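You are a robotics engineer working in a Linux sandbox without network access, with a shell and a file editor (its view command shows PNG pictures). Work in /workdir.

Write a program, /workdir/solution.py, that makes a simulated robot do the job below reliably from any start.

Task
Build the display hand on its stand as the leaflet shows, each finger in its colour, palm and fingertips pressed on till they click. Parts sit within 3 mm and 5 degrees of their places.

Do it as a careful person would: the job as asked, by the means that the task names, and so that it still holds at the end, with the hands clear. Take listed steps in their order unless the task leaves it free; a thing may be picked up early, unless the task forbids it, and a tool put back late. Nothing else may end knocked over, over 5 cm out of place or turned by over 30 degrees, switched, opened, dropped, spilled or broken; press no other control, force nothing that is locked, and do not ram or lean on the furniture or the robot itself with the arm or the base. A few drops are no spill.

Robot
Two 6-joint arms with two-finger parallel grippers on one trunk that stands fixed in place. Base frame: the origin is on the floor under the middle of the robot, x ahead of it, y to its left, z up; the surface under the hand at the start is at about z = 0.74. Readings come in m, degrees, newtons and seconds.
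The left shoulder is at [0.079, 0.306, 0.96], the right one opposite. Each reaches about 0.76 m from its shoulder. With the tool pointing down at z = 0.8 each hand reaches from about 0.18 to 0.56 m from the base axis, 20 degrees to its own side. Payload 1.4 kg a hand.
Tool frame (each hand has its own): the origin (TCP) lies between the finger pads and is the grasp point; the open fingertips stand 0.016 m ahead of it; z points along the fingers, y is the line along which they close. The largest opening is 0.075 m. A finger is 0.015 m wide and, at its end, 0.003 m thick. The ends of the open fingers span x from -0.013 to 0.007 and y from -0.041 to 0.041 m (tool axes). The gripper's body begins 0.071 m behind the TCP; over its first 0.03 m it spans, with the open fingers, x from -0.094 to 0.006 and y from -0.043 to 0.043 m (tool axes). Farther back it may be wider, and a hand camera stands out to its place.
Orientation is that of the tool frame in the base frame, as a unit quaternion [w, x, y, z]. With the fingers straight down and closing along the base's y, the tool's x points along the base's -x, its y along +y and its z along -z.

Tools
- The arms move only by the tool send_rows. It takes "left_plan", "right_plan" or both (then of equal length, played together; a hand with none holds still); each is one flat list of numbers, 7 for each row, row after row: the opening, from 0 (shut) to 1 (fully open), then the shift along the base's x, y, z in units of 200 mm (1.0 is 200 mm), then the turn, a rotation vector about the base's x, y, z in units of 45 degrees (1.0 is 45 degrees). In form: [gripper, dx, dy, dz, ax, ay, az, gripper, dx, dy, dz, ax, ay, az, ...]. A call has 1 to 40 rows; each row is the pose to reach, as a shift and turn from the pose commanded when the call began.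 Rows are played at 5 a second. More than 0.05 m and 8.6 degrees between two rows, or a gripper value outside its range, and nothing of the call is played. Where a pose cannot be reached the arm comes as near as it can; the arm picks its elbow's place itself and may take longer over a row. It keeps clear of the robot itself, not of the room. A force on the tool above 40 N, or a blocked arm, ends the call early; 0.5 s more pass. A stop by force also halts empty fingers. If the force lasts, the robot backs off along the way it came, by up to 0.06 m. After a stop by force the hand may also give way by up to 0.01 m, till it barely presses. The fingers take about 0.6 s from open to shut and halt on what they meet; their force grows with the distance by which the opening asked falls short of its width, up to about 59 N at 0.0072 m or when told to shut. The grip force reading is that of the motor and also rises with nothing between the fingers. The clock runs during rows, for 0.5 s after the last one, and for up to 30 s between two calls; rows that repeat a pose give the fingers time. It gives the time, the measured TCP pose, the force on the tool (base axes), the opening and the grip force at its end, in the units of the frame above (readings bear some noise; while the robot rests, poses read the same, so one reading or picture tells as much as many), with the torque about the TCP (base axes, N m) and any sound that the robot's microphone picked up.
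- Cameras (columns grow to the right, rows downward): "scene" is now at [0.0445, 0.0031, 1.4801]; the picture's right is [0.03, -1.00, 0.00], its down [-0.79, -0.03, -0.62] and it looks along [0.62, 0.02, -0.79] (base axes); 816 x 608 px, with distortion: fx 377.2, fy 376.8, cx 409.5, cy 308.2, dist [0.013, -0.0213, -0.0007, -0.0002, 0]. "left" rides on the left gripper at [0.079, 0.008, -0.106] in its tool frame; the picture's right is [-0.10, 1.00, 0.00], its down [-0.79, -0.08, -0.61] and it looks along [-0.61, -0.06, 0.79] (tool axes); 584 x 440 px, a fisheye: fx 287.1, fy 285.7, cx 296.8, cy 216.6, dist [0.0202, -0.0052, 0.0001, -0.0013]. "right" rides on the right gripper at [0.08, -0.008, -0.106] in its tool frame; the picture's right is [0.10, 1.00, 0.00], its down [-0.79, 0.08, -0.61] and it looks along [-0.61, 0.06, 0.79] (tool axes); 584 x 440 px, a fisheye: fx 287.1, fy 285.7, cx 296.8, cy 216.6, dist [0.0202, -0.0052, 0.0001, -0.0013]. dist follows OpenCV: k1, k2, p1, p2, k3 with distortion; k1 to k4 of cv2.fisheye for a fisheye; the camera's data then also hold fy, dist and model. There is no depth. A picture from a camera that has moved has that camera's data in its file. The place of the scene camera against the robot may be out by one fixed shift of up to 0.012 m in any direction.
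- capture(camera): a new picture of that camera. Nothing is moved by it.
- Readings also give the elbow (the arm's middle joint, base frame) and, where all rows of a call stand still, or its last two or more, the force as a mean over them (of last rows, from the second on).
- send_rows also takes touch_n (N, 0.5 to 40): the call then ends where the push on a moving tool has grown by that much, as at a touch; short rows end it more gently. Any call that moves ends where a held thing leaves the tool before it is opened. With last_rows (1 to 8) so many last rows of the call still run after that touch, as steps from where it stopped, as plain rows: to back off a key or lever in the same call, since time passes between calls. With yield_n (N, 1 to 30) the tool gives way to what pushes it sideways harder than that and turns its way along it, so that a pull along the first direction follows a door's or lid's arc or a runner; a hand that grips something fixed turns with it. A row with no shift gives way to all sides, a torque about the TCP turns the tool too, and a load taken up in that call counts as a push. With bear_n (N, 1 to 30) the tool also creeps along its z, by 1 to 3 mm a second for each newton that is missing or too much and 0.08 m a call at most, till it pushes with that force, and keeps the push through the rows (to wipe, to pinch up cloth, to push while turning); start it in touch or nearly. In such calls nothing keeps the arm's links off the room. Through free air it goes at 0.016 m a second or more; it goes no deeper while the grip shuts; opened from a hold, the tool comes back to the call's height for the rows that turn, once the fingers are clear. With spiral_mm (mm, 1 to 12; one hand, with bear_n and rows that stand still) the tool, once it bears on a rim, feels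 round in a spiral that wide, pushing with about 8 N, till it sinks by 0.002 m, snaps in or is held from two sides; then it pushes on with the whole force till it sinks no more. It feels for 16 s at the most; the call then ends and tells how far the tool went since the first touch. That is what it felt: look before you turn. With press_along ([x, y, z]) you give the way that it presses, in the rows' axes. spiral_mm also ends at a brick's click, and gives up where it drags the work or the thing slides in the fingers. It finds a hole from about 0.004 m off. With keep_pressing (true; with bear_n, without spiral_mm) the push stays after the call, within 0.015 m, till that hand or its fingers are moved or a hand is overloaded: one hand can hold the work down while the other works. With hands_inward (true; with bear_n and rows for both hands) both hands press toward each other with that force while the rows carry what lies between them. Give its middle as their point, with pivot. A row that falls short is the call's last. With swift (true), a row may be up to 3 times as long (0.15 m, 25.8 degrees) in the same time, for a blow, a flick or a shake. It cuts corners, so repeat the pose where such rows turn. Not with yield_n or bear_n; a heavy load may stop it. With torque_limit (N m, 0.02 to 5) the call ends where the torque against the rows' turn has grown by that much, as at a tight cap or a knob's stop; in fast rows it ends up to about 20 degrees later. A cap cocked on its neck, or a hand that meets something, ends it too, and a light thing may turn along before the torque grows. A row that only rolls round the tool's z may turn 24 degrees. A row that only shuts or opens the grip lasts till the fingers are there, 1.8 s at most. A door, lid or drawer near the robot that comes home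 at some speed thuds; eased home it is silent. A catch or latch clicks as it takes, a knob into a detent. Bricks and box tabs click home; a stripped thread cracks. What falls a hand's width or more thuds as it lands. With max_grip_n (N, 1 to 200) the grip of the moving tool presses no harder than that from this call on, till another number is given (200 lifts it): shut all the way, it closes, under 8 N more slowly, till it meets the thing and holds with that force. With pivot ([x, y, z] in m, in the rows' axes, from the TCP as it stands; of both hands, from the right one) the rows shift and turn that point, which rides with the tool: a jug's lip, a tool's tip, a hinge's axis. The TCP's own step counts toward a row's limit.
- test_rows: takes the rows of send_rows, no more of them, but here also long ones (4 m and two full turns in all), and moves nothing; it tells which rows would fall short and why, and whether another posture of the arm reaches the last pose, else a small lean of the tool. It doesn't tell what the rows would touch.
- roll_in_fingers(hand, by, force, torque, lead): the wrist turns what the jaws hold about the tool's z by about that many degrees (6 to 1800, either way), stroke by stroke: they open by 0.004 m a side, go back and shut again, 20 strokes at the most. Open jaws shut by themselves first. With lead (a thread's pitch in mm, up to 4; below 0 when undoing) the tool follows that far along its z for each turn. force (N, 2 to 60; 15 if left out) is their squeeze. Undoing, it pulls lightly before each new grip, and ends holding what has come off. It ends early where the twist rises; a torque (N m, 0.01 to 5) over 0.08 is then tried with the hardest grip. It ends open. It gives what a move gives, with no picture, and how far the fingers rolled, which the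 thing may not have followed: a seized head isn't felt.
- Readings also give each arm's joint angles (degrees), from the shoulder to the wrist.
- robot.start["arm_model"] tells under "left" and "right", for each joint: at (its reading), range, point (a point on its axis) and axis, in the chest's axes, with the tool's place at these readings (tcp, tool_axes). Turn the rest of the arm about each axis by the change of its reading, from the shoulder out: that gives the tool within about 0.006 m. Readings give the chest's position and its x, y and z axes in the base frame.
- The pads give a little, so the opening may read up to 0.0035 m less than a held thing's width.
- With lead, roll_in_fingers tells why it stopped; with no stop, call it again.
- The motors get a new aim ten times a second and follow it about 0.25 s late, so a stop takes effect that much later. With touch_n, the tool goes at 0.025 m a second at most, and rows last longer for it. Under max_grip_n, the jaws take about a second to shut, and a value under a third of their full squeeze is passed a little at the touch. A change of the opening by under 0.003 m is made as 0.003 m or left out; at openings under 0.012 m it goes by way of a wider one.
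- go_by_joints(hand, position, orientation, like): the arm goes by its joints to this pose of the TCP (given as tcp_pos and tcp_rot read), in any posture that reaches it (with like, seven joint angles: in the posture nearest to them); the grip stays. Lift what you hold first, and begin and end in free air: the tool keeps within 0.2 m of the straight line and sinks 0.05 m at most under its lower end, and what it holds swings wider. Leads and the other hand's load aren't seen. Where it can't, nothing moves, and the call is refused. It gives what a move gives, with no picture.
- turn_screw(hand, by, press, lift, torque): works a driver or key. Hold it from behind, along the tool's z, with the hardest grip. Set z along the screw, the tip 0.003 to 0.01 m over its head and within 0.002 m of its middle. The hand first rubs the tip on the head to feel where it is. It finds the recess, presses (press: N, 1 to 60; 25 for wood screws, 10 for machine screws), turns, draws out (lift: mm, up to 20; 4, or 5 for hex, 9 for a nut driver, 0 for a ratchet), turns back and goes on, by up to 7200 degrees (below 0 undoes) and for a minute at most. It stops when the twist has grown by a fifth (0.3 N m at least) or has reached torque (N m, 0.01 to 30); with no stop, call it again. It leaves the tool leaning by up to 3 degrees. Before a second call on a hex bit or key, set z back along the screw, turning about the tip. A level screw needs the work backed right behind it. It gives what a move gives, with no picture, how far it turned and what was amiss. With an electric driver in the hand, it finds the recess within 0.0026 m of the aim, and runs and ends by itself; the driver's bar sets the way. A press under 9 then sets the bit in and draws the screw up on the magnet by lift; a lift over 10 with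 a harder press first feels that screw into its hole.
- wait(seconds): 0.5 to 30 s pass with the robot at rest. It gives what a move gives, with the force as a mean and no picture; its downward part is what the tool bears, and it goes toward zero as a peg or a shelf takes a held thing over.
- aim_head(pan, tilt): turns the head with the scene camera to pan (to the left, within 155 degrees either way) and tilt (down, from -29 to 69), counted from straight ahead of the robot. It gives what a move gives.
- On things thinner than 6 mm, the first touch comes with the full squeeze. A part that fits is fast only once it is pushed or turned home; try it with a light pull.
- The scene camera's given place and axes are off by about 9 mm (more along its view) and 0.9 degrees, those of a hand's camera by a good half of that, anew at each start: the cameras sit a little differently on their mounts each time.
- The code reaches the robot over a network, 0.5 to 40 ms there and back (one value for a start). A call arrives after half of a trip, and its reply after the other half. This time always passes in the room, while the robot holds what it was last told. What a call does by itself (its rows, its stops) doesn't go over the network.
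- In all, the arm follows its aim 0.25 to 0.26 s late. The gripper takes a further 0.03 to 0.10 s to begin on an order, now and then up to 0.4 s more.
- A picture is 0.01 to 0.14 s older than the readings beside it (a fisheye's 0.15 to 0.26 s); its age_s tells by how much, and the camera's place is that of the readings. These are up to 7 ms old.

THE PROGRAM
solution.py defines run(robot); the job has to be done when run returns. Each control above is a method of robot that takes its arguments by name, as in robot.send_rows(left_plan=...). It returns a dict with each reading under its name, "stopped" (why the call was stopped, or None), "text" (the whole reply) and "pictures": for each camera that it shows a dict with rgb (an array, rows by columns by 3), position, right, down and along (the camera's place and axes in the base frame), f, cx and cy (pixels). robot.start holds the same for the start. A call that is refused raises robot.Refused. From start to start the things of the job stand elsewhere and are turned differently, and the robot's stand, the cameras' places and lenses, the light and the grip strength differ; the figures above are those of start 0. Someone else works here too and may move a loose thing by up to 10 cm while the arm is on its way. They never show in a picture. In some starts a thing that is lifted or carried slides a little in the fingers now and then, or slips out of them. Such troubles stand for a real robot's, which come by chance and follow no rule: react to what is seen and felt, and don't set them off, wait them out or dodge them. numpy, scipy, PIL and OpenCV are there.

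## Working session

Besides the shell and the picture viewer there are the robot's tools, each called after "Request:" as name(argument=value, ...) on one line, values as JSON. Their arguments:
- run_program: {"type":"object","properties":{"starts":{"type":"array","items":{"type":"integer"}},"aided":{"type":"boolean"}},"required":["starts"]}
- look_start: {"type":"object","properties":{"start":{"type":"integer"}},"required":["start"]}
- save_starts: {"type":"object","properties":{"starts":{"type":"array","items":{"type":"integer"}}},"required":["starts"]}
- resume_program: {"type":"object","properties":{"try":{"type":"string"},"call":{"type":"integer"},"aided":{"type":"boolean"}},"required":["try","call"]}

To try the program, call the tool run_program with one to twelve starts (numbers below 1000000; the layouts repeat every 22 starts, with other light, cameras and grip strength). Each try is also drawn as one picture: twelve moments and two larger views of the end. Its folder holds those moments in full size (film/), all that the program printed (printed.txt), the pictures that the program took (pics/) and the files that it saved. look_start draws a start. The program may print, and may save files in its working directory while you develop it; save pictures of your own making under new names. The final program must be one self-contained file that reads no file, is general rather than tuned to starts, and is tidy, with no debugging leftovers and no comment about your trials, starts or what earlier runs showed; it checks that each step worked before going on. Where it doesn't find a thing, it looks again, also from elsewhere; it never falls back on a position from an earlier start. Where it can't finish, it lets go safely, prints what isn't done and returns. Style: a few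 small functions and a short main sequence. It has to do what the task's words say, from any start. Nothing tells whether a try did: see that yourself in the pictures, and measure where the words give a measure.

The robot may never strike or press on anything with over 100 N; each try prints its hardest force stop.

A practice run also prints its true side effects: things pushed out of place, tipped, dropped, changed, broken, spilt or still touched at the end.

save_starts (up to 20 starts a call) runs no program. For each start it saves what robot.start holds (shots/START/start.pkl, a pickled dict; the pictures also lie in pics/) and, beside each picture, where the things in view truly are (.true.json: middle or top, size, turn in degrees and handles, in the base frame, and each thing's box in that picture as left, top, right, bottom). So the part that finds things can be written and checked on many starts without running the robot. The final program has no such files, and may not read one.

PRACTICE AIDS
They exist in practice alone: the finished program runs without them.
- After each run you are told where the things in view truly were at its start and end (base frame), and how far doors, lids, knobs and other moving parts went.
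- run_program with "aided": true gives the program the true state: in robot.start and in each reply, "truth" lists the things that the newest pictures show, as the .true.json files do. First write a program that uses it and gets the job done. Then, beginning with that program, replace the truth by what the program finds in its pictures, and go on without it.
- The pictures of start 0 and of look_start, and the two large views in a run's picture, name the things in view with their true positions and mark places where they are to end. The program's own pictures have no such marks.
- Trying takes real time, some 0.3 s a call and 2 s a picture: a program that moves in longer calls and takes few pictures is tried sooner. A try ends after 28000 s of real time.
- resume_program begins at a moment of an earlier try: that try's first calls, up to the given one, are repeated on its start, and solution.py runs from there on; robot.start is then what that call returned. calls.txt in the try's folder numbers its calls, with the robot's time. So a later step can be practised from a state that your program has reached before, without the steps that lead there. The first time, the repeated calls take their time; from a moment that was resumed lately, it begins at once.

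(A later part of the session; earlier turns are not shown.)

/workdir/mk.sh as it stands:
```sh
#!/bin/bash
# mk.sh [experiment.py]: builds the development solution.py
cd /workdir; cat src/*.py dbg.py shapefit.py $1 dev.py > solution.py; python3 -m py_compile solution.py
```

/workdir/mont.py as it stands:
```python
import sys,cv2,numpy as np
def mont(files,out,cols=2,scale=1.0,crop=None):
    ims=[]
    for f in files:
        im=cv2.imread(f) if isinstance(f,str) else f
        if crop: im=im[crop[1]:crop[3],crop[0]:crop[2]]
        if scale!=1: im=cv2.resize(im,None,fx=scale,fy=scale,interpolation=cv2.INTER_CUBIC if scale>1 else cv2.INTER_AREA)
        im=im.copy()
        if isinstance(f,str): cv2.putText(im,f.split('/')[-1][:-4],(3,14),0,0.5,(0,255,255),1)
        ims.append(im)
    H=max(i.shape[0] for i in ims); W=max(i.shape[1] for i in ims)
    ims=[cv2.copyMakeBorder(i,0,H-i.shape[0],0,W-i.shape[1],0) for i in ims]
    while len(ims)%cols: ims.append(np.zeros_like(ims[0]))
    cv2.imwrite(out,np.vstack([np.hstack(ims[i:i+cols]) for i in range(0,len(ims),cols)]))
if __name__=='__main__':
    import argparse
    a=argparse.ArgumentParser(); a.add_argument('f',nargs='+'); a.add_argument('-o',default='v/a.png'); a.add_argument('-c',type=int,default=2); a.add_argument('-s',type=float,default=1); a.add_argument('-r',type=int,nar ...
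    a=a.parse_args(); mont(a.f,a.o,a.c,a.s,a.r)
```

Request:
run_program(starts=[149,150,151,152,153,154,155,156,157,158,159,160], aided=false)

```text
start 149: the program ran to its end; ended at 752 s after 450 calls; force stops 0; side effects: none; picture: runs/051_start149/film.png
truly, at the start (base frame, m): hand stand middle [0.478, -0.03, 0.777], turned -106.0 degrees; cuff middle [0.462, 0.126, 0.752], turned -177.0 degrees; wrist ring middle [0.45, -0.526, 0.747], turned -128.0 degrees; long finger segment middle [0.379, -0.215, 0.757], turned 179.0 degrees; long finger segment middle [0.317, -0.055, 0.755], turned -75.0 degrees; short finger segment middle [0.612, -0.143, 0.749], turned 134.0 degrees; long finger segment middle [0.674, -0.083, 0.758], turned 74.0 degrees; short finger segment middle [0.287, 0.317, 0.751], turned 106.0 degrees; long finger segment middle [0.669, 0.069, 0.756], turned -15.0 degrees; short finger segment middle [0.602, -0.023, 0.749], turned 126.0 degrees; long finger segment middle [0.369, -0.363, 0.752], turned 144.0 degrees; short finger segment middle [0.391, 0.102, 0.747], turned -69.0 degrees; palm middle [0.531, -0.267, 0.809], turned -86.0 degrees; fingertip middle [0.405, 0.248, 0.749], turned 29.0 degrees; fingertip middle [0.375, 0.058, 0.749], turned 37.0 degrees; fingertip middle [0.502, 0.183, 0.749], turned 20.0 degrees
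truly, at the end (base frame, m): hand stand middle [0.478, -0.03, 0.777], turned -106.0 degrees; cuff middle [0.477, -0.031, 0.766], turned 166.0 degrees; wrist ring middle [0.478, -0.03, 0.785], turned -155.0 degrees; long finger segment middle [0.495, 0.029, 0.846], turned -177.0 degrees; long finger segment middle [0.488, 0.004, 0.878], turned -98.0 degrees; short finger segment middle [0.488, 0.004, 0.903], turned 179.0 degrees; long finger segment middle [0.481, -0.019, 0.881], turned 112.0 degrees; short finger segment middle [0.481, -0.019, 0.91], turned -23.0 degrees; long finger segment middle [0.475, -0.042, 0.879], turned -80.0 degrees; short finger segment middle [0.475, -0.042, 0.904], turned 145.0 degrees; long finger segment middle [0.468, -0.065, 0.875], turned -130.0 degrees; short finger segment middle [0.468, -0.065, 0.895], turned -53.0 degrees; palm middle [0.481, -0.018, 0.862], turned -106.0 degrees; fingertip middle [0.494, 0.029, 0.873], turned 118.0 degrees; fingertip middle [0.474, -0.042, 0.924], turned 76.0 degrees; fingertip middle [0.487, 0.005, 0.922], turned 118.0 degrees

start 150: the program ran to its end; ended at 784 s after 482 calls; force stops 0; side effects: none; picture: runs/051_start150/film.png
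truly, at the start (base frame, m): hand stand middle [0.45, -0.093, 0.777], turned 86.0 degrees; cuff middle [0.447, 0.134, 0.752], turned -163.0 degrees; wrist ring middle [0.453, -0.228, 0.747], turned 97.0 degrees; long finger segment middle [0.414, 0.389, 0.757], turned 153.0 degrees; long finger segment middle [0.329, -0.15, 0.755], turned 173.0 degrees; short finger segment middle [0.51, 0.205, 0.749], turned 123.0 degrees; long finger segment middle [0.59, -0.162, 0.758], turned -90.0 degrees; short finger segment middle [0.589, 0.027, 0.751], turned -102.0 degrees; long finger segment middle [0.36, 0.312, 0.756], turned -24.0 degrees; short finger segment middle [0.671, -0.176, 0.749], turned 132.0 degrees; long finger segment middle [0.611, -0.434, 0.752], turned -44.0 degrees; short finger segment middle [0.383, 0.269, 0.747], turned -43.0 degrees; palm middle [0.552, -0.295, 0.809], turned -63.0 degrees; fingertip middle [0.58, 0.161, 0.749], turned 110.0 degrees; fingertip middle [0.54, -0.059, 0.749], turned -120.0 degrees; fingertip middle [0.511, 0.097, 0.749], turned 119.0 degrees
truly, at the end (base frame, m): hand stand middle [0.45, -0.093, 0.777], turned 86.0 degrees; cuff middle [0.45, -0.093, 0.766], turned 173.0 degrees; wrist ring middle [0.45, -0.093, 0.785], turned 47.0 degrees; long finger segment middle [0.454, -0.032, 0.846], turned 75.0 degrees; long finger segment middle [0.452, -0.057, 0.878], turned 168.0 degrees; short finger segment middle [0.453, -0.057, 0.903], turned 76.0 degrees; long finger segment middle [0.451, -0.081, 0.881], turned -53.0 degrees; short finger segment middle [0.451, -0.08, 0.91], turned -104.0 degrees; long finger segment middle [0.45, -0.105, 0.879], turned -120.0 degrees; short finger segment middle [0.449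, -0.105, 0.904], turned -173.0 degrees; long finger segment middle [0.448, -0.128, 0.875], turned 46.0 degrees; short finger segment middle [0.448, -0.128, 0.895], turned -52.0 degrees; palm middle [0.451, -0.08, 0.862], turned -93.0 degrees; fingertip middle [0.451, -0.081, 0.931], turned 103.0 degrees; fingertip middle [0.448, -0.129, 0.913], turned -109.0 degrees; fingertip middle [0.452, -0.057, 0.922], turned 73.0 degrees

start 151: the program ran to its end; ended at 911 s after 528 calls; force stops 0; side effects: none; picture: runs/051_start151/film.png
truly, at the start (base frame, m): hand stand middle [0.496, 0.037, 0.777], turned -90.0 degrees; cuff middle [0.351, -0.005, 0.752], turned -38.0 degrees; wrist ring middle [0.386, -0.289, 0.747], turned -121.0 degrees; long finger segment middle [0.591, -0.003, 0.757], turned -61.0 degrees; long finger segment middle [0.371, -0.118, 0.755], turned -37.0 degrees; short finger segment middle [0.606, 0.153, 0.749], turned 46.0 degrees; long finger segment middle [0.318, -0.389, 0.758], turned 37.0 degrees; short finger segment middle [0.426, 0.164, 0.751], turned -174.0 degrees; long finger segment middle [0.461, 0.282, 0.756], turned 34.0 degrees; short finger segment middle [0.493, -0.154, 0.749], turned 90.0 degrees; long finger segment middle [0.516, -0.101, 0.752], turned 176.0 degrees; short finger segment middle [0.352, 0.393, 0.747], turned -130.0 degrees; palm middle [0.671, -0.056, 0.809], turned -100.0 degrees; fingertip middle [0.478, 0.362, 0.749], turned -121.0 degrees; fingertip middle [0.513, 0.15, 0.749], turned -176.0 degrees; fingertip middle [0.455, -0.224, 0.749], turned 64.0 degrees
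truly, at the end (base frame, m): hand stand middle [0.496, 0.037, 0.777], turned -90.0 degrees; cuff middle [0.497, 0.037, 0.766], turned -124.0 degrees; wrist ring middle [0.496, 0.037, 0.785], turned -76.0 degrees; long finger segment middle [0.496, 0.098, 0.846], turned -121.0 degrees; long finger segment middle [0.496, 0.073, 0.878], turned -38.0 degrees; short finger segment middle [0.496, 0.073, 0.903], turned 7.0 degrees; long finger segment middle [0.496, 0.049, 0.881], turned 52.0 degrees; short finger segment middle [0.496, 0.049, 0.91], turned -178.0 degrees; long finger segment middle [0.496, 0.025, 0.879], turned -26.0 degrees; short finger segment middle [0.496, 0.025, 0.904], turned 127.0 degrees; long finger segment middle [0.497, 0.001, 0.875], turned -150.0 degrees; short finger segment middle [0.497, 0.001, 0.895], turned -175.0 degrees; palm middle [0.496, 0.049, 0.862], turned -90.0 degrees; fingertip middle [0.496, 0.073, 0.922], turned 90.0 degrees; fingertip middle [0.496, 0.098, 0.873], turned 42.0 degrees; fingertip middle [0.496, 0.049, 0.931], turned -74.0 degrees

start 152: the program ran to its end; ended at 766 s after 475 calls; force stops 0; side effects: none; picture: runs/051_start152/film.png
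truly, at the start (base frame, m): hand stand middle [0.475, -0.125, 0.777], turned -9.0 degrees; cuff middle [0.604, 0.264, 0.752], turned 100.0 degrees; wrist ring middle [0.297, -0.162, 0.747], turned -23.0 degrees; long finger segment middle [0.438, 0.214, 0.757], turned -38.0 degrees; long finger segment middle [0.336, -0.324, 0.755], turned 100.0 degrees; short finger segment middle [0.493, 0.342, 0.749], turned -159.0 degrees; long finger segment middle [0.505, -0.016, 0.758], turned -92.0 degrees; short finger segment middle [0.34, -0.087, 0.751], turned 11.0 degrees; long finger segment middle [0.51, 0.238, 0.756], turned -37.0 degrees; short finger segment middle [0.382, -0.487, 0.749], turned 88.0 degrees; long finger segment middle [0.425, -0.266, 0.752], turned -110.0 degrees; short finger segment middle [0.553, 0.098, 0.747], turned -82.0 degrees; palm middle [0.556, -0.284, 0.809], turned -120.0 degrees; fingertip middle [0.626, 0.054, 0.749], turned -3.0 degrees; fingertip middle [0.384, 0.08, 0.749], turned -178.0 degrees; fingertip middle [0.444, 0.014, 0.749], turned 65.0 degrees
truly, at the end (base frame, m): hand stand middle [0.475, -0.125, 0.777], turned -9.0 degrees; cuff middle [0.474, -0.125, 0.766], turned 56.0 degrees; wrist ring middle [0.475, -0.125, 0.785], turned -74.0 degrees; long finger segment middle [0.414, -0.115, 0.846], turned -60.0 degrees; long finger segment middle [0.44, -0.119, 0.878], turned 105.0 degrees; short finger segment middle [0.439, -0.119, 0.903], turned 144.0 degrees; short finger segment middle [0.463, -0.123, 0.91], turned -67.0 degrees; palm middle [0.462, -0.123, 0.862], turned -9.0 degrees; fingertip middle [0.463, -0.123, 0.932], turned 153.0 degrees; fingertip middle [0.439, -0.119, 0.922], turned 141.0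 degrees; fingertip middle [0.51, -0.13, 0.913], turned 170.0 degrees; fingertip middle [0.487, -0.127, 0.924], turned -174.0 degrees; fingertip middle [0.414, -0.115, 0.873], turned 124.0 degrees

start 153: the program ran to its end; ended at 959 s after 529 calls; force stops 0; side effects: none; picture: runs/051_start153/film.png
truly, at the start (base frame, m): hand stand middle [0.531, 0.026, 0.777], turned -171.0 degrees; cuff middle [0.56, 0.149, 0.752], turned 116.0 degrees; wrist ring middle [0.565, -0.15, 0.747], turned 4.0 degrees; long finger segment middle [0.284, 0.331, 0.757], turned 102.0 degrees; long finger segment middle [0.366, 0.108, 0.755], turned -26.0 degrees; short finger segment middle [0.418, 0.22, 0.749], turned -70.0 degrees; long finger segment middle [0.605, -0.285, 0.758], turned -138.0 degrees; short finger segment middle [0.353, 0.442, 0.751], turned -89.0 degrees; long finger segment middle [0.429, -0.195, 0.756], turned -94.0 degrees; short finger segment middle [0.426, -0.302, 0.749], turned 108.0 degrees; long finger segment middle [0.558, -0.064, 0.752], turned -76.0 degrees; short finger segment middle [0.29, 0.103, 0.747], turned 79.0 degrees; palm middle [0.664, -0.163, 0.809], turned -75.0 degrees; fingertip middle [0.541, 0.317, 0.749], turned -26.0 degrees; fingertip middle [0.713, -0.065, 0.749], turned 33.0 degrees; fingertip middle [0.342, 0.324, 0.749], turned -8.0 degrees
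truly, at the end (base frame, m): hand stand middle [0.531, 0.026, 0.777], turned -171.0 degrees; cuff middle [0.531, 0.026, 0.766], turned 108.0 degrees; wrist ring middle [0.531, 0.026, 0.785], turned 28.0 degrees; long finger segment middle [0.471, 0.017, 0.846], turned -12.0 degrees; long finger segment middle [0.495, 0.021, 0.878], turned -22.0 degrees; short finger segment middle [0.495, 0.02, 0.903], turned -80.0 degrees; long finger segment middle [0.519, 0.024, 0.881], turned -102.0 degrees; short finger segment middle [0.519, 0.024, 0.91], turned -156.0 degrees; long finger segment middle [0.543, 0.028, 0.879], turned -41.0 degrees; short finger segment middle [0.543, 0.027, 0.904], turned 127.0 degrees; long finger segment middle [0.567, 0.031, 0.875], turned -60.0 degrees; short finger segment middle [0.566, 0.031, 0.895], turned 180.0 degrees; palm middle [0.519, 0.024, 0.862], turned 9.0 degrees; fingertip middle [0.519, 0.024, 0.931], turned 173.0 degrees; fingertip middle [0.543, 0.027, 0.924], turned 174.0 degrees; fingertip middle [0.47, 0.016, 0.873], turned 144.0 degrees

start 154: the program ran to its end; ended at 836 s after 464 calls; force stops 0; side effects: none; picture: runs/051_start154/film.png
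truly, at the start (base frame, m): hand stand middle [0.476, -0.042, 0.777], turned -95.0 degrees; cuff middle [0.325, 0.005, 0.752], turned -53.0 degrees; wrist ring middle [0.423, -0.303, 0.747], turned 41.0 degrees; long finger segment middle [0.346, -0.074, 0.757], turned 131.0 degrees; long finger segment middle [0.562, -0.266, 0.755], turned -97.0 degrees; short finger segment middle [0.488, -0.18, 0.749], turned 12.0 degrees; long finger segment middle [0.416, -0.158, 0.758], turned -103.0 degrees; short finger segment middle [0.46, 0.37, 0.751], turned -42.0 degrees; long finger segment middle [0.369, 0.114, 0.756], turned -92.0 degrees; short finger segment middle [0.421, -0.418, 0.749], turned 13.0 degrees; long finger segment middle [0.366, -0.266, 0.752], turned -19.0 degrees; short finger segment middle [0.427, 0.234, 0.747], turned -82.0 degrees; palm middle [0.629, -0.149, 0.809], turned -69.0 degrees; fingertip middle [0.36, 0.375, 0.749], turned -177.0 degrees; fingertip middle [0.506, 0.138, 0.749], turned -61.0 degrees; fingertip middle [0.442, 0.131, 0.749], turned 160.0 degrees
truly, at the end (base frame, m): hand stand middle [0.476, -0.042, 0.777], turned -95.0 degrees; cuff middle [0.475, -0.042, 0.766], turned 33.0 degrees; wrist ring middle [0.476, -0.042, 0.785], turned 175.0 degrees; long finger segment middle [0.481, 0.02, 0.846], turned 112.0 degrees; long finger segment middle [0.479, -0.006, 0.878], turned -45.0 degrees; short finger segment middle [0.478, -0.006, 0.903], turned 65.0 degrees; long finger segment middle [0.477, -0.03, 0.881], turned -67.0 degrees; short finger segment middle [0.477, -0.03, 0.91], turned -91.0 degrees; long finger segment middle [0.475, -0.054, 0.879], turned -94.0 degrees; short finger segment middle [0.475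, -0.054, 0.904], turned 112.0 degrees; long finger segment middle [0.473, -0.078, 0.875], turned 17.0 degrees; short finger segment middle [0.473, -0.078, 0.895], turned -90.0 degrees; palm middle [0.477, -0.03, 0.862], turned -95.0 degrees; fingertip middle [0.475, -0.054, 0.924], turned -109.0 degrees; fingertip middle [0.481, 0.019, 0.873], turned 99.0 degrees; fingertip middle [0.479, -0.006, 0.922], turned 82.0 degrees

start 155: the program ran to its end; ended at 796 s after 485 calls; force stops 0; side effects: none; picture: runs/051_start155/film.png
truly, at the start (base frame, m): hand stand middle [0.488, 0.061, 0.777], turned -105.0 degrees; cuff middle [0.258, 0.207, 0.752], turned 49.0 degrees; wrist ring middle [0.284, -0.314, 0.747], turned -3.0 degrees; long finger segment middle [0.329, 0.384, 0.757], turned 54.0 degrees; long finger segment middle [0.375, -0.109, 0.755], turned 160.0 degrees; short finger segment middle [0.612, 0.034, 0.749], turned 83.0 degrees; long finger segment middle [0.391, 0.046, 0.758], turned -75.0 degrees; short finger segment middle [0.517, 0.346, 0.751], turned -158.0 degrees; long finger segment middle [0.489, 0.475, 0.756], turned -113.0 degrees; short finger segment middle [0.544, -0.333, 0.749], turned -98.0 degrees; long finger segment middle [0.369, 0.185, 0.752], turned 158.0 degrees; short finger segment middle [0.483, 0.209, 0.747], turned 66.0 degrees; palm middle [0.463, -0.131, 0.809], turned -76.0 degrees; fingertip middle [0.265, 0.32, 0.749], turned -75.0 degrees; fingertip middle [0.519, -0.214, 0.749], turned -126.0 degrees; fingertip middle [0.367, 0.342, 0.749], turned 94.0 degrees
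truly, at the end (base frame, m): hand stand middle [0.488, 0.061, 0.777], turned -105.0 degrees; cuff middle [0.488, 0.061, 0.766], turned -120.0 degrees; wrist ring middle [0.488, 0.061, 0.785], turned -22.0 degrees; long finger segment middle [0.504, 0.12, 0.846], turned 16.0 degrees; long finger segment middle [0.498, 0.096, 0.878], turned 134.0 degrees; short finger segment middle [0.498, 0.096, 0.903], turned 50.0 degrees; long finger segment middle [0.491, 0.073, 0.881], turned -107.0 degrees; short finger segment middle [0.492, 0.072, 0.91], turned -174.0 degrees; long finger segment middle [0.485, 0.049, 0.879], turned -142.0 degrees; short finger segment middle [0.485, 0.049, 0.904], turned -23.0 degrees; long finger segment middle [0.479, 0.026, 0.875], turned 163.0 degrees; short finger segment middle [0.479, 0.026, 0.895], turned 2.0 degrees; palm middle [0.491, 0.073, 0.862], turned -105.0 degrees; fingertip middle [0.504, 0.12, 0.873], turned 119.0 degrees; fingertip middle [0.485, 0.049, 0.924], turned -122.0 degrees; fingertip middle [0.497, 0.095, 0.922], turned 118.0 degrees

start 156: the program ran to its end; ended at 733 s after 458 calls; force stops 0; side effects: none; picture: runs/051_start156/film.png
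truly, at the start (base frame, m): hand stand middle [0.28, 0.19, 0.777], turned -88.0 degrees; cuff middle [0.395, 0.394, 0.752], turned -140.0 degrees; wrist ring middle [0.324, -0.311, 0.747], turned -162.0 degrees; long finger segment middle [0.387, 0.221, 0.757], turned -164.0 degrees; long finger segment middle [0.593, -0.085, 0.755], turned 12.0 degrees; short finger segment middle [0.311, 0.003, 0.749], turned 37.0 degrees; long finger segment middle [0.45, -0.032, 0.758], turned 74.0 degrees; short finger segment middle [0.404, 0.112, 0.751], turned -128.0 degrees; long finger segment middle [0.379, 0.036, 0.756], turned -85.0 degrees; short finger segment middle [0.616, -0.271, 0.749], turned -129.0 degrees; long finger segment middle [0.463, 0.072, 0.752], turned 67.0 degrees; short finger segment middle [0.459, 0.126, 0.747], turned -92.0 degrees; palm middle [0.484, -0.202, 0.809], turned -88.0 degrees; fingertip middle [0.506, 0.015, 0.749], turned 143.0 degrees; fingertip middle [0.56, -0.13, 0.749], turned 157.0 degrees; fingertip middle [0.383, 0.502, 0.749], turned 151.0 degrees
truly, at the end (base frame, m): hand stand middle [0.28, 0.19, 0.777], turned -88.0 degrees; cuff middle [0.28, 0.191, 0.766], turned 170.0 degrees; wrist ring middle [0.28, 0.19, 0.785], turned -68.0 degrees; long finger segment middle [0.278, 0.252, 0.846], turned -101.0 degrees; long finger segment middle [0.278, 0.226, 0.878], turned 56.0 degrees; short finger segment middle [0.279, 0.226, 0.903], turned -7.0 degrees; long finger segment middle [0.279, 0.203, 0.881], turned 43.0 degrees; short finger segment middle [0.28, 0.203, 0.91], turned -87.0 degrees; long finger segment middle [0.281, 0.178, 0.879], turned -103.0 degrees; short finger segment middle [0.281, 0.178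, 0.904], turned -33.0 degrees; long finger segment middle [0.281, 0.155, 0.875], turned 85.0 degrees; short finger segment middle [0.282, 0.155, 0.895], turned -154.0 degrees; palm middle [0.279, 0.203, 0.862], turned -88.0 degrees; fingertip middle [0.278, 0.252, 0.873], turned 92.0 degrees; fingertip middle [0.28, 0.178, 0.924], turned -59.0 degrees; fingertip middle [0.279, 0.226, 0.922], turned 89.0 degrees

start 157: the program ran to its end; ended at 883 s after 495 calls; force stops 0; side effects: none; picture: runs/051_start157/film.png
truly, at the start (base frame, m): hand stand middle [0.433, 0.188, 0.777], turned -25.0 degrees; cuff middle [0.264, 0.237, 0.752], turned -35.0 degrees; wrist ring middle [0.342, -0.098, 0.747], turned 42.0 degrees; long finger segment middle [0.34, 0.045, 0.757], turned -154.0 degrees; long finger segment middle [0.25, -0.271, 0.755], turned 179.0 degrees; short finger segment middle [0.391, 0.301, 0.749], turned 57.0 degrees; long finger segment middle [0.44, -0.08, 0.758], turned -81.0 degrees; short finger segment middle [0.303, 0.362, 0.751], turned -162.0 degrees; long finger segment middle [0.559, 0.306, 0.756], turned -63.0 degrees; short finger segment middle [0.395, -0.05, 0.749], turned 78.0 degrees; long finger segment middle [0.389, -0.273, 0.752], turned 51.0 degrees; short finger segment middle [0.535, 0.349, 0.747], turned -161.0 degrees; palm middle [0.478, -0.182, 0.809], turned -123.0 degrees; fingertip middle [0.474, 0.043, 0.749], turned -61.0 degrees; fingertip middle [0.336, -0.211, 0.749], turned 32.0 degrees; fingertip middle [0.238, 0.114, 0.749], turned -122.0 degrees
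truly, at the end (base frame, m): hand stand middle [0.433, 0.188, 0.777], turned -25.0 degrees; cuff middle [0.433, 0.188, 0.766], turned 16.0 degrees; wrist ring middle [0.433, 0.188, 0.785], turned 20.0 degrees; long finger segment middle [0.377, 0.213, 0.846], turned -134.0 degrees; long finger segment middle [0.401, 0.203, 0.878], turned -73.0 degrees; short finger segment middle [0.4, 0.203, 0.903], turned 33.0 degrees; long finger segment middle [0.422, 0.193, 0.881], turned -45.0 degrees; short finger segment middle [0.422, 0.193, 0.91], turned 134.0 degrees; long finger segment middle [0.444, 0.183, 0.879], turned -88.0 degrees; short finger segment middle [0.444, 0.183, 0.904], turned 98.0 degrees; long finger segment middle [0.466, 0.173, 0.875], turned 86.0 degrees; short finger segment middle [0.466, 0.173, 0.895], turned 161.0 degrees; palm middle [0.422, 0.193, 0.862], turned -24.0 degrees; fingertip middle [0.444, 0.183, 0.924], turned 171.0 degrees; fingertip middle [0.377, 0.213, 0.873], turned -172.0 degrees; fingertip middle [0.422, 0.193, 0.932], turned 157.0 degrees

start 158: the program ran to its end; ended at 918 s after 532 calls; force stops 0; side effects: none; picture: runs/051_start158/film.png
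truly, at the start (base frame, m): hand stand middle [0.48, 0.046, 0.777], turned -113.0 degrees; cuff middle [0.313, 0.123, 0.752], turned -56.0 degrees; wrist ring middle [0.75, -0.041, 0.747], turned -101.0 degrees; long finger segment middle [0.638, 0.184, 0.757], turned -162.0 degrees; long finger segment middle [0.601, 0.084, 0.755], turned 84.0 degrees; short finger segment middle [0.453, 0.406, 0.749], turned -59.0 degrees; long finger segment middle [0.289, -0.073, 0.758], turned 179.0 degrees; short finger segment middle [0.527, 0.302, 0.751], turned 110.0 degrees; long finger segment middle [0.542, 0.237, 0.756], turned 114.0 degrees; short finger segment middle [0.401, -0.074, 0.749], turned 129.0 degrees; long finger segment middle [0.436, -0.394, 0.752], turned 35.0 degrees; short finger segment middle [0.555, 0.409, 0.747], turned -151.0 degrees; palm middle [0.589, -0.086, 0.809], turned -89.0 degrees; fingertip middle [0.428, 0.231, 0.749], turned 140.0 degrees; fingertip middle [0.443, -0.073, 0.749], turned -5.0 degrees; fingertip middle [0.334, 0.422, 0.749], turned 168.0 degrees
truly, at the end (base frame, m): hand stand middle [0.48, 0.046, 0.777], turned -113.0 degrees; cuff middle [0.481, 0.046, 0.766], turned -149.0 degrees; wrist ring middle [0.48, 0.046, 0.785], turned -59.0 degrees; long finger segment middle [0.503, 0.104, 0.846], turned 136.0 degrees; long finger segment middle [0.493, 0.08, 0.878], turned 66.0 degrees; short finger segment middle [0.494, 0.08, 0.903], turned -109.0 degrees; long finger segment middle [0.484, 0.057, 0.881], turned -134.0 degrees; short finger segment middle [0.485, 0.057, 0.91], turned 62.0 degrees; long finger segment middle [0.476, 0.035, 0.879], turned 92.0 degrees; short finger segment middle [0.475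, 0.035, 0.904], turned 169.0 degrees; long finger segment middle [0.467, 0.013, 0.875], turned 103.0 degrees; short finger segment middle [0.467, 0.013, 0.895], turned 99.0 degrees; palm middle [0.485, 0.058, 0.862], turned -112.0 degrees; fingertip middle [0.503, 0.103, 0.873], turned 82.0 degrees; fingertip middle [0.467, 0.013, 0.913], turned -157.0 degrees; fingertip middle [0.476, 0.036, 0.924], turned -94.0 degrees

start 159: the program ran to its end; ended at 859 s after 504 calls; force stops 0; side effects: none; picture: runs/051_start159/film.png
truly, at the start (base frame, m): hand stand middle [0.513, 0.081, 0.777], turned 153.0 degrees; cuff middle [0.415, 0.21, 0.752], turned -85.0 degrees; wrist ring middle [0.369, -0.227, 0.747], turned -161.0 degrees; long finger segment middle [0.595, 0.247, 0.757], turned -173.0 degrees; long finger segment middle [0.506, -0.03, 0.755], turned 52.0 degrees; short finger segment middle [0.393, 0.512, 0.749], turned 71.0 degrees; long finger segment middle [0.564, -0.195, 0.758], turned -167.0 degrees; short finger segment middle [0.534, 0.266, 0.751], turned -126.0 degrees; long finger segment middle [0.351, 0.286, 0.756], turned -97.0 degrees; short finger segment middle [0.318, 0.042, 0.749], turned -131.0 degrees; long finger segment middle [0.303, 0.145, 0.752], turned -138.0 degrees; short finger segment middle [0.371, 0.367, 0.747], turned -177.0 degrees; palm middle [0.693, -0.026, 0.809], turned -125.0 degrees; fingertip middle [0.328, 0.202, 0.749], turned 55.0 degrees; fingertip middle [0.424, -0.138, 0.749], turned -22.0 degrees; fingertip middle [0.385, 0.06, 0.749], turned 61.0 degrees
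truly, at the end (base frame, m): hand stand middle [0.513, 0.081, 0.777], turned 153.0 degrees; cuff middle [0.513, 0.081, 0.766], turned -7.0 degrees; wrist ring middle [0.513, 0.081, 0.785], turned -114.0 degrees; long finger segment middle [0.458, 0.109, 0.846], turned 158.0 degrees; long finger segment middle [0.481, 0.097, 0.878], turned 84.0 degrees; short finger segment middle [0.481, 0.097, 0.903], turned 15.0 degrees; long finger segment middle [0.501, 0.087, 0.881], turned -151.0 degrees; short finger segment middle [0.502, 0.087, 0.91], turned -151.0 degrees; long finger segment middle [0.524, 0.075, 0.879], turned 177.0 degrees; short finger segment middle [0.524, 0.075, 0.904], turned -111.0 degrees; long finger segment middle [0.545, 0.065, 0.875], turned -59.0 degrees; short finger segment middle [0.545, 0.064, 0.895], turned 97.0 degrees; palm middle [0.502, 0.087, 0.862], turned -27.0 degrees; fingertip middle [0.481, 0.097, 0.922], turned 154.0 degrees; fingertip middle [0.545, 0.065, 0.913], turned -89.0 degrees; fingertip middle [0.502, 0.086, 0.931], turned 137.0 degrees

start 160: the program ran to its end; ended at 1129 s after 672 calls; force stops 5, the hardest at 40 N; side effects: none; picture: runs/051_start160/film.png
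truly, at the start (base frame, m): hand stand middle [0.493, 0.051, 0.777], turned 136.0 degrees; cuff middle [0.448, 0.212, 0.752], turned 66.0 degrees; wrist ring middle [0.336, -0.036, 0.747], turned 174.0 degrees; long finger segment middle [0.3, -0.228, 0.757], turned 94.0 degrees; long finger segment middle [0.351, -0.114, 0.755], turned -161.0 degrees; short finger segment middle [0.399, 0.298, 0.749], turned 156.0 degrees; long finger segment middle [0.527, -0.313, 0.758], turned 173.0 degrees; short finger segment middle [0.384, 0.4, 0.751], turned 86.0 degrees; long finger segment middle [0.556, 0.346, 0.756], turned -24.0 degrees; short finger segment middle [0.613, -0.061, 0.749], turned -94.0 degrees; long finger segment middle [0.479, -0.116, 0.752], turned -136.0 degrees; short finger segment middle [0.278, 0.037, 0.747], turned -178.0 degrees; palm middle [0.555, -0.124, 0.809], turned -82.0 degrees; fingertip middle [0.335, 0.075, 0.749], turned -103.0 degrees; fingertip middle [0.453, -0.203, 0.749], turned -15.0 degrees; fingertip middle [0.342, 0.275, 0.749], turned 38.0 degrees
truly, at the end (base frame, m): hand stand middle [0.493, 0.051, 0.777], turned 136.0 degrees; cuff middle [0.493, 0.051, 0.766], turned 155.0 degrees; wrist ring middle [0.493, 0.051, 0.785], turned -62.0 degrees; long finger segment middle [0.449, 0.094, 0.846], turned 131.0 degrees; long finger segment middle [0.467, 0.076, 0.878], turned -128.0 degrees; short finger segment middle [0.467, 0.076, 0.903], turned 114.0 degrees; long finger segment middle [0.485, 0.06, 0.881], turned -172.0 degrees; short finger segment middle [0.485, 0.059, 0.91], turned 26.0 degrees; long finger segment middle [0.502, 0.043, 0.879], turned -69.0 degrees; short finger segment middle [0.502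, 0.043, 0.904], turned -39.0 degrees; long finger segment middle [0.519, 0.026, 0.875], turned -137.0 degrees; short finger segment middle [0.519, 0.026, 0.895], turned -161.0 degrees; palm middle [0.484, 0.06, 0.862], turned -44.0 degrees; fingertip middle [0.467, 0.076, 0.922], turned 134.0 degrees; fingertip middle [0.519, 0.026, 0.913], turned -89.0 degrees; fingertip middle [0.449, 0.094, 0.873], turned 136.0 degrees
The fingertip 3 sticks on its pin and may not be home.
```

```bash
cd /workdir && ls runs/051_start160 runs/051_start160/film; ls runs/051_start160/pics | sort -n | tail -12; grep -v "send_rows$\|capture$" runs/051_start160/calls.txt | head
```

```text
runs/051_start160:
calls.txt
film
film.png
pics
printed.txt
solution.py

runs/051_start160/film:
00_0s.png
01_107s.png
02_207s.png
03_503s.png
04_625s.png
05_730s.png
06_795s.png
07_841s.png
08_869s.png
09_955s.png
10_1052s.png
11_1129s.png
704_left.json
704_left.png
705_scene.json
705_scene.png
707_left.json
707_left.png
708_scene.json
708_scene.png
715_left.json
715_left.png
718_right.json
718_right.png
```

View /workdir/runs/051_start160/film.png

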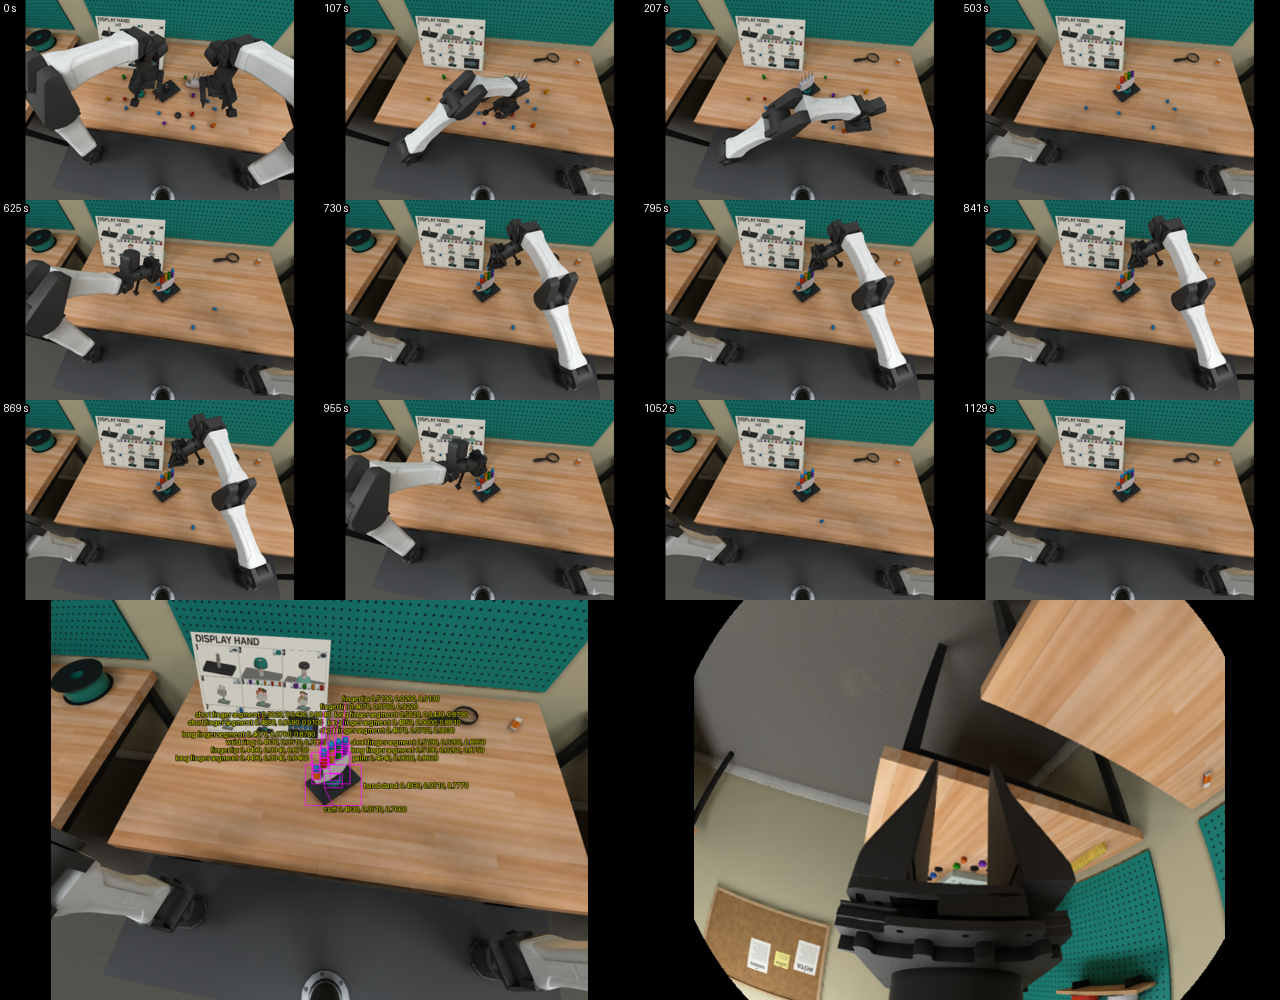

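```bash
cd /workdir && python3 mont.py runs/051_start160/pics/718_right.png runs/051_start160/pics/715_left.png -c 2 -s 1.5 -o v/a.png; ./mk.sh
```

```text
(no output)
```

View /workdir/v/a.png

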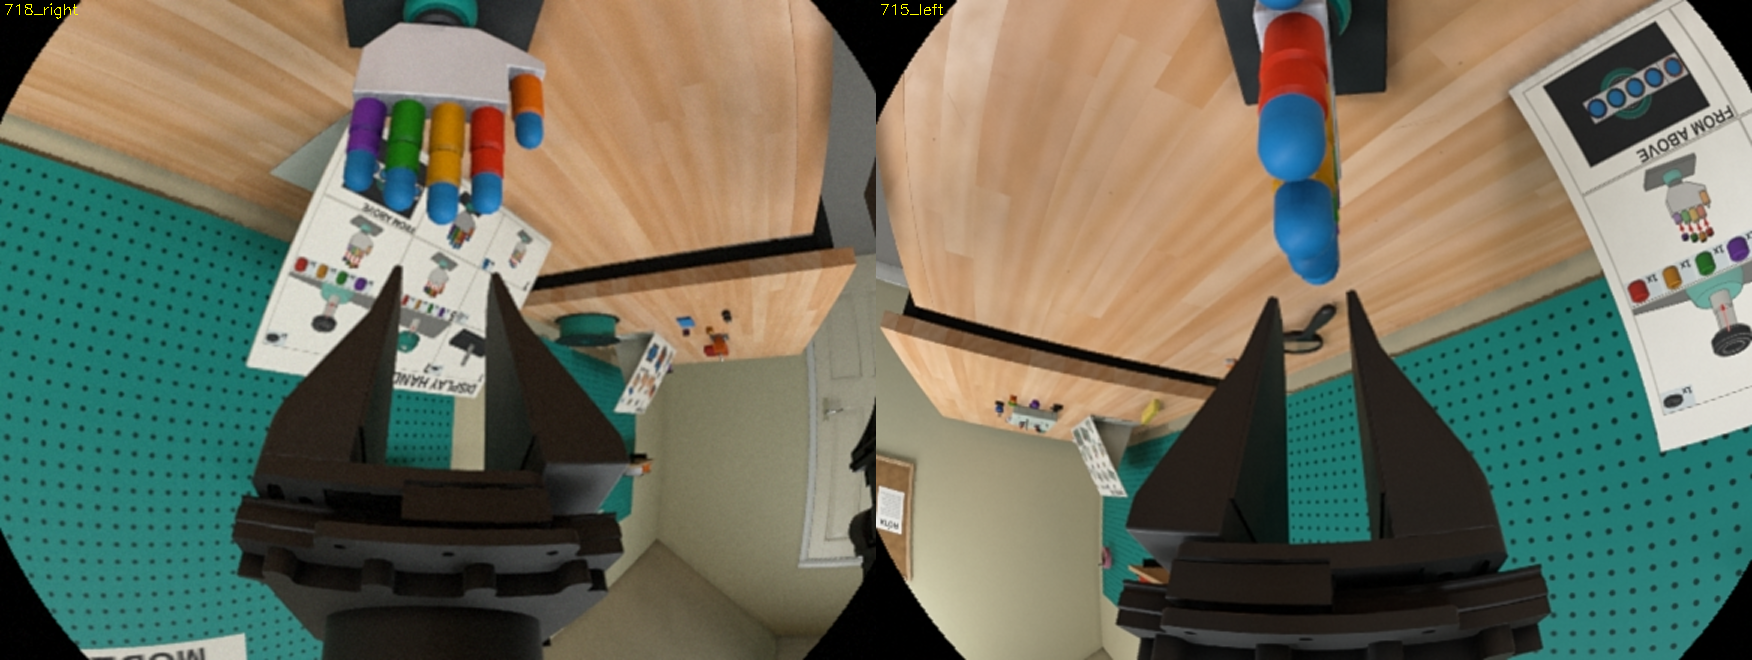

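Request:
run_program(starts=[160], aided=true)

```text
start 160: the program ran to its end; ended at 807 s after 472 calls; force stops 0; side effects: none; picture: runs/052_start160/film.png
truly, at the start (base frame, m): hand stand middle [0.493, 0.051, 0.777], turned 136.0 degrees; cuff middle [0.448, 0.212, 0.752], turned 66.0 degrees; wrist ring middle [0.336, -0.036, 0.747], turned 174.0 degrees; long finger segment middle [0.3, -0.228, 0.757], turned 94.0 degrees; long finger segment middle [0.351, -0.114, 0.755], turned -161.0 degrees; short finger segment middle [0.399, 0.298, 0.749], turned 156.0 degrees; long finger segment middle [0.527, -0.313, 0.758], turned 173.0 degrees; short finger segment middle [0.384, 0.4, 0.751], turned 86.0 degrees; long finger segment middle [0.556, 0.346, 0.756], turned -24.0 degrees; short finger segment middle [0.613, -0.061, 0.749], turned -94.0 degrees; long finger segment middle [0.479, -0.116, 0.752], turned -136.0 degrees; short finger segment middle [0.278, 0.037, 0.747], turned -178.0 degrees; palm middle [0.555, -0.124, 0.809], turned -82.0 degrees; fingertip middle [0.335, 0.075, 0.749], turned -103.0 degrees; fingertip middle [0.453, -0.203, 0.749], turned -15.0 degrees; fingertip middle [0.342, 0.275, 0.749], turned 38.0 degrees
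truly, at the end (base frame, m): hand stand middle [0.493, 0.051, 0.777], turned 136.0 degrees; cuff middle [0.493, 0.051, 0.766], turned 156.0 degrees; wrist ring middle [0.493, 0.052, 0.785], turned -61.0 degrees; long finger segment middle [0.449, 0.094, 0.846], turned 143.0 degrees; long finger segment middle [0.467, 0.076, 0.878], turned -128.0 degrees; short finger segment middle [0.467, 0.076, 0.903], turned 113.0 degrees; long finger segment middle [0.484, 0.059, 0.881], turned -169.0 degrees; short finger segment middle [0.484, 0.06, 0.91], turned 26.0 degrees; long finger segment middle [0.501, 0.043, 0.879], turned -70.0 degrees; short finger segment middle [0.501, 0.043, 0.904], turned -31.0 degrees; long finger segment middle [0.518, 0.026, 0.875], turned -135.0 degrees; short finger segment middle [0.519, 0.027, 0.895], turned -158.0 degrees; palm middle [0.484, 0.06, 0.862], turned -44.0 degrees; fingertip middle [0.467, 0.076, 0.922], turned 152.0 degrees; fingertip middle [0.502, 0.043, 0.924], turned 151.0 degrees; fingertip middle [0.449, 0.094, 0.873], turned 132.0 degrees
```

```bash
cd /workdir && cp final_v10.py solution.py; awk '$2>690 && $2<900' runs/051_start160/calls.txt | awk '{printf "%s:%s%s ", $1,int($2),($4=="capture"?"C":"")}'; echo; grep -A32 "^MOVE fingertip.*seat 12" runs/052_start160/out.txt | cut -c1-170 | head -24; ls runs/051_start160/pics/*.png | xargs -n1 basename | sort -n | tail -75 | tr '\n' ' '
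```

```text
413:691 414:693 415:695 416:697 417:697C 418:698C 419:700 420:702 421:702C 422:702C 423:703 424:703C 425:704C 426:706 427:707 428:709 429:714 430:714C 431:715C 432:717 433:719 434:719C 435:719C 436:721 437:723 438:725 439:727 440:729 441:729C 442:729C 443:731 444:733 445:735 446:737 447:739 448:739C 449:740C 450:742 451:744 452:746 453:748 454:749 455:751 456:756 457:758 458:758C 459:758C 460:760 461:762 462:764 463:766 464:768 465:770 466:770C 467:770C 468:773 469:775 470:777 471:779 472:781 473:781C 474:781C 475:783 476:783C 477:783C 478:785 479:787 480:789 481:794 482:794C 483:794C 484:797 485:798 486:800 487:800C 488:801C 489:803 490:803C 491:803C 492:805 493:806 494:806C 495:807C 496:809 497:811 498:813 499:814 500:816 501:818 502:823 503:823C 504:824C 505:826 506:826C 507:826C 508:828 509:830 510:832 511:834 512:836 513:836C 514:836C 515:838 516:840 517:840C 518:840C 519:843 520:845 521:847 522:849 523:850 524:852 525:857 526:857C 527:858C 528:860 529:862 530:863 531:865 532:867 533:867C 534:868C 535:868C 536:868C 537:868C 538:869C 539:871 540:876 541:878 542:878C 543:895 544:896 
MOVE fingertip 5 l60 seat 12 cost 0.8 0.4 h 0 from [0.34 0.18] call 405
  look 134 call 409 l 4 min 0.70 d 1.1 0.38
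  look 135 call 411 l 2 min 0.75 d 0.9 0.22
   nudge [2.36 1.61 0.9 ] rot 0.7
  look 136 call 416 l 4 min 0.76 d 0.5 0.06 held 0.87 d[ 0.07 -0.03 -0.15] [ 0.11  1.79 -0.25]
  took width 0.016
  look 137 call 419 l 3 min 0.51 d 0.7 0.11 held 0.62 d[-0.01  0.03  0.03] [0.03 0.05 0.05]
  look 138 call 421 l 2 min 0.64 d 0.6 0.08 held 0.00 d[ 0. -0.  0.] [-0. -0.  0.]
  look 139 call 422 s 6 min 0.57 d 0.0 0.00 held 0.00 d[-0.  0.  0.] [-0. -0.  0.]
   nudge [1.12 0.45] rot 0.9
  look 140 call 424 l 3 min 0.65 d 0.5 0.06 held 0.72 d[-0.4  -0.04  0.35] [ 0.06 -0.22 -0.07]
  look 141 call 425 s 6 min 0.56 d 0.0 0.00 held 0.00 d[-0.  0.  0.] [-0. -0.  0.]
   nudge [0.63] rot 0.9
   dip [ 0.86 -0.51 -1.53]
   wiggle [ 0.29 -0.43 -2.35]
  ! 429 None ['heard: snap']
   click True pushes 9:6.2,17:0.4
  in (0, 0) [ 0.36 -0.56  0.42] [-1.4, -0.4, 0.1]
  look 142 call 432 l 2 min 0.79 d 0.7 0.09
  SEATED fingertip 5 [ 0. -0. -0.] call 432
   true fingertip 5 [502.  43. 924.] yaw 151.0 tilt 1 z [913. 935.] | est-true [-5.94  3.84  0.18] tilt 0.3
MOVE fingertip 4 l90/270 stop[0.34 0.19]lying cost 0.7 4.2 h 0 from [ 0.27 -0.12] call 432
  look 143 call 434 l 1 min 0.92 d 0.5 0.06
  look 144 call 436 l 1 min 0.80 d 0.2 0.02
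503_right.png 504_scene.png 511_right.png 512_scene.png 518_right.png 519_scene.png 521_right.png 522_scene.png 527_right.png 528_scene.png 532_right.png 533_scene.png 535_right.png 536_scene.png 539_right.png 540_scene.png 548_right.png 549_scene.png 551_right.png 552_scene.png 558_right.png 559_scene.png 562_right.png 563_scene.png 571_right.png 572_scene.png 578_right.png 579_scene.png 580_right.png 581_scene.png 582_right.png 583_scene.png 587_right.png 592_left.png 594_left.png 603_left.png 605_left.png 609_left.png 612_left.png 614_left.png 619_left.png 622_left.png 624_left.png 625_scene.png 628_left.png 629_scene.png 631_left.png 632_scene.png 639_left.png 642_right.png 645_left.png 647_left.png 649_scene.png 652_left.png 654_left.png 662_left.png 665_left.png 669_left.png 675_right.png 677_right.png 681_right.png 683_right.png 687_right.png 691_left.png 693_left.png 697_left.png 699_left.png 701_left.png 702_scene.png 704_left.png 705_scene.png 707_left.png 708_scene.png 715_left.png 718_right.png 
```

```bash
cd /workdir && python3 - <<'E'
import cv2,glob,os,numpy as np
fs=sorted(glob.glob('runs/051_start160/pics/*_right.png'),key=lambda f:int(os.path.basename(f).split('_')[0]))
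fs=[f for f in fs if 440<int(os.path.basename(f).split('_')[0])<590]
ims=[]
for f in fs:
    im=cv2.imread(f)[40:250,230:380]; im=cv2.resize(((im/255.)**.7*255).astype(np.uint8),None,fx=1.3,fy=1.3,interpolation=cv2.INTER_CUBIC); cv2.putText(im,os.path.basename(f)[:3],(2,14),0,.5,(0,255,255),1); ims.append(im)
while len(ims)%9: ims.append(0*ims[0])
cv2.imwrite('v/a.png',np.vstack([np.hstack(ims[i:i+9]) for i in range(0,len(ims),9)]))
E
```

```text
(no output)
```

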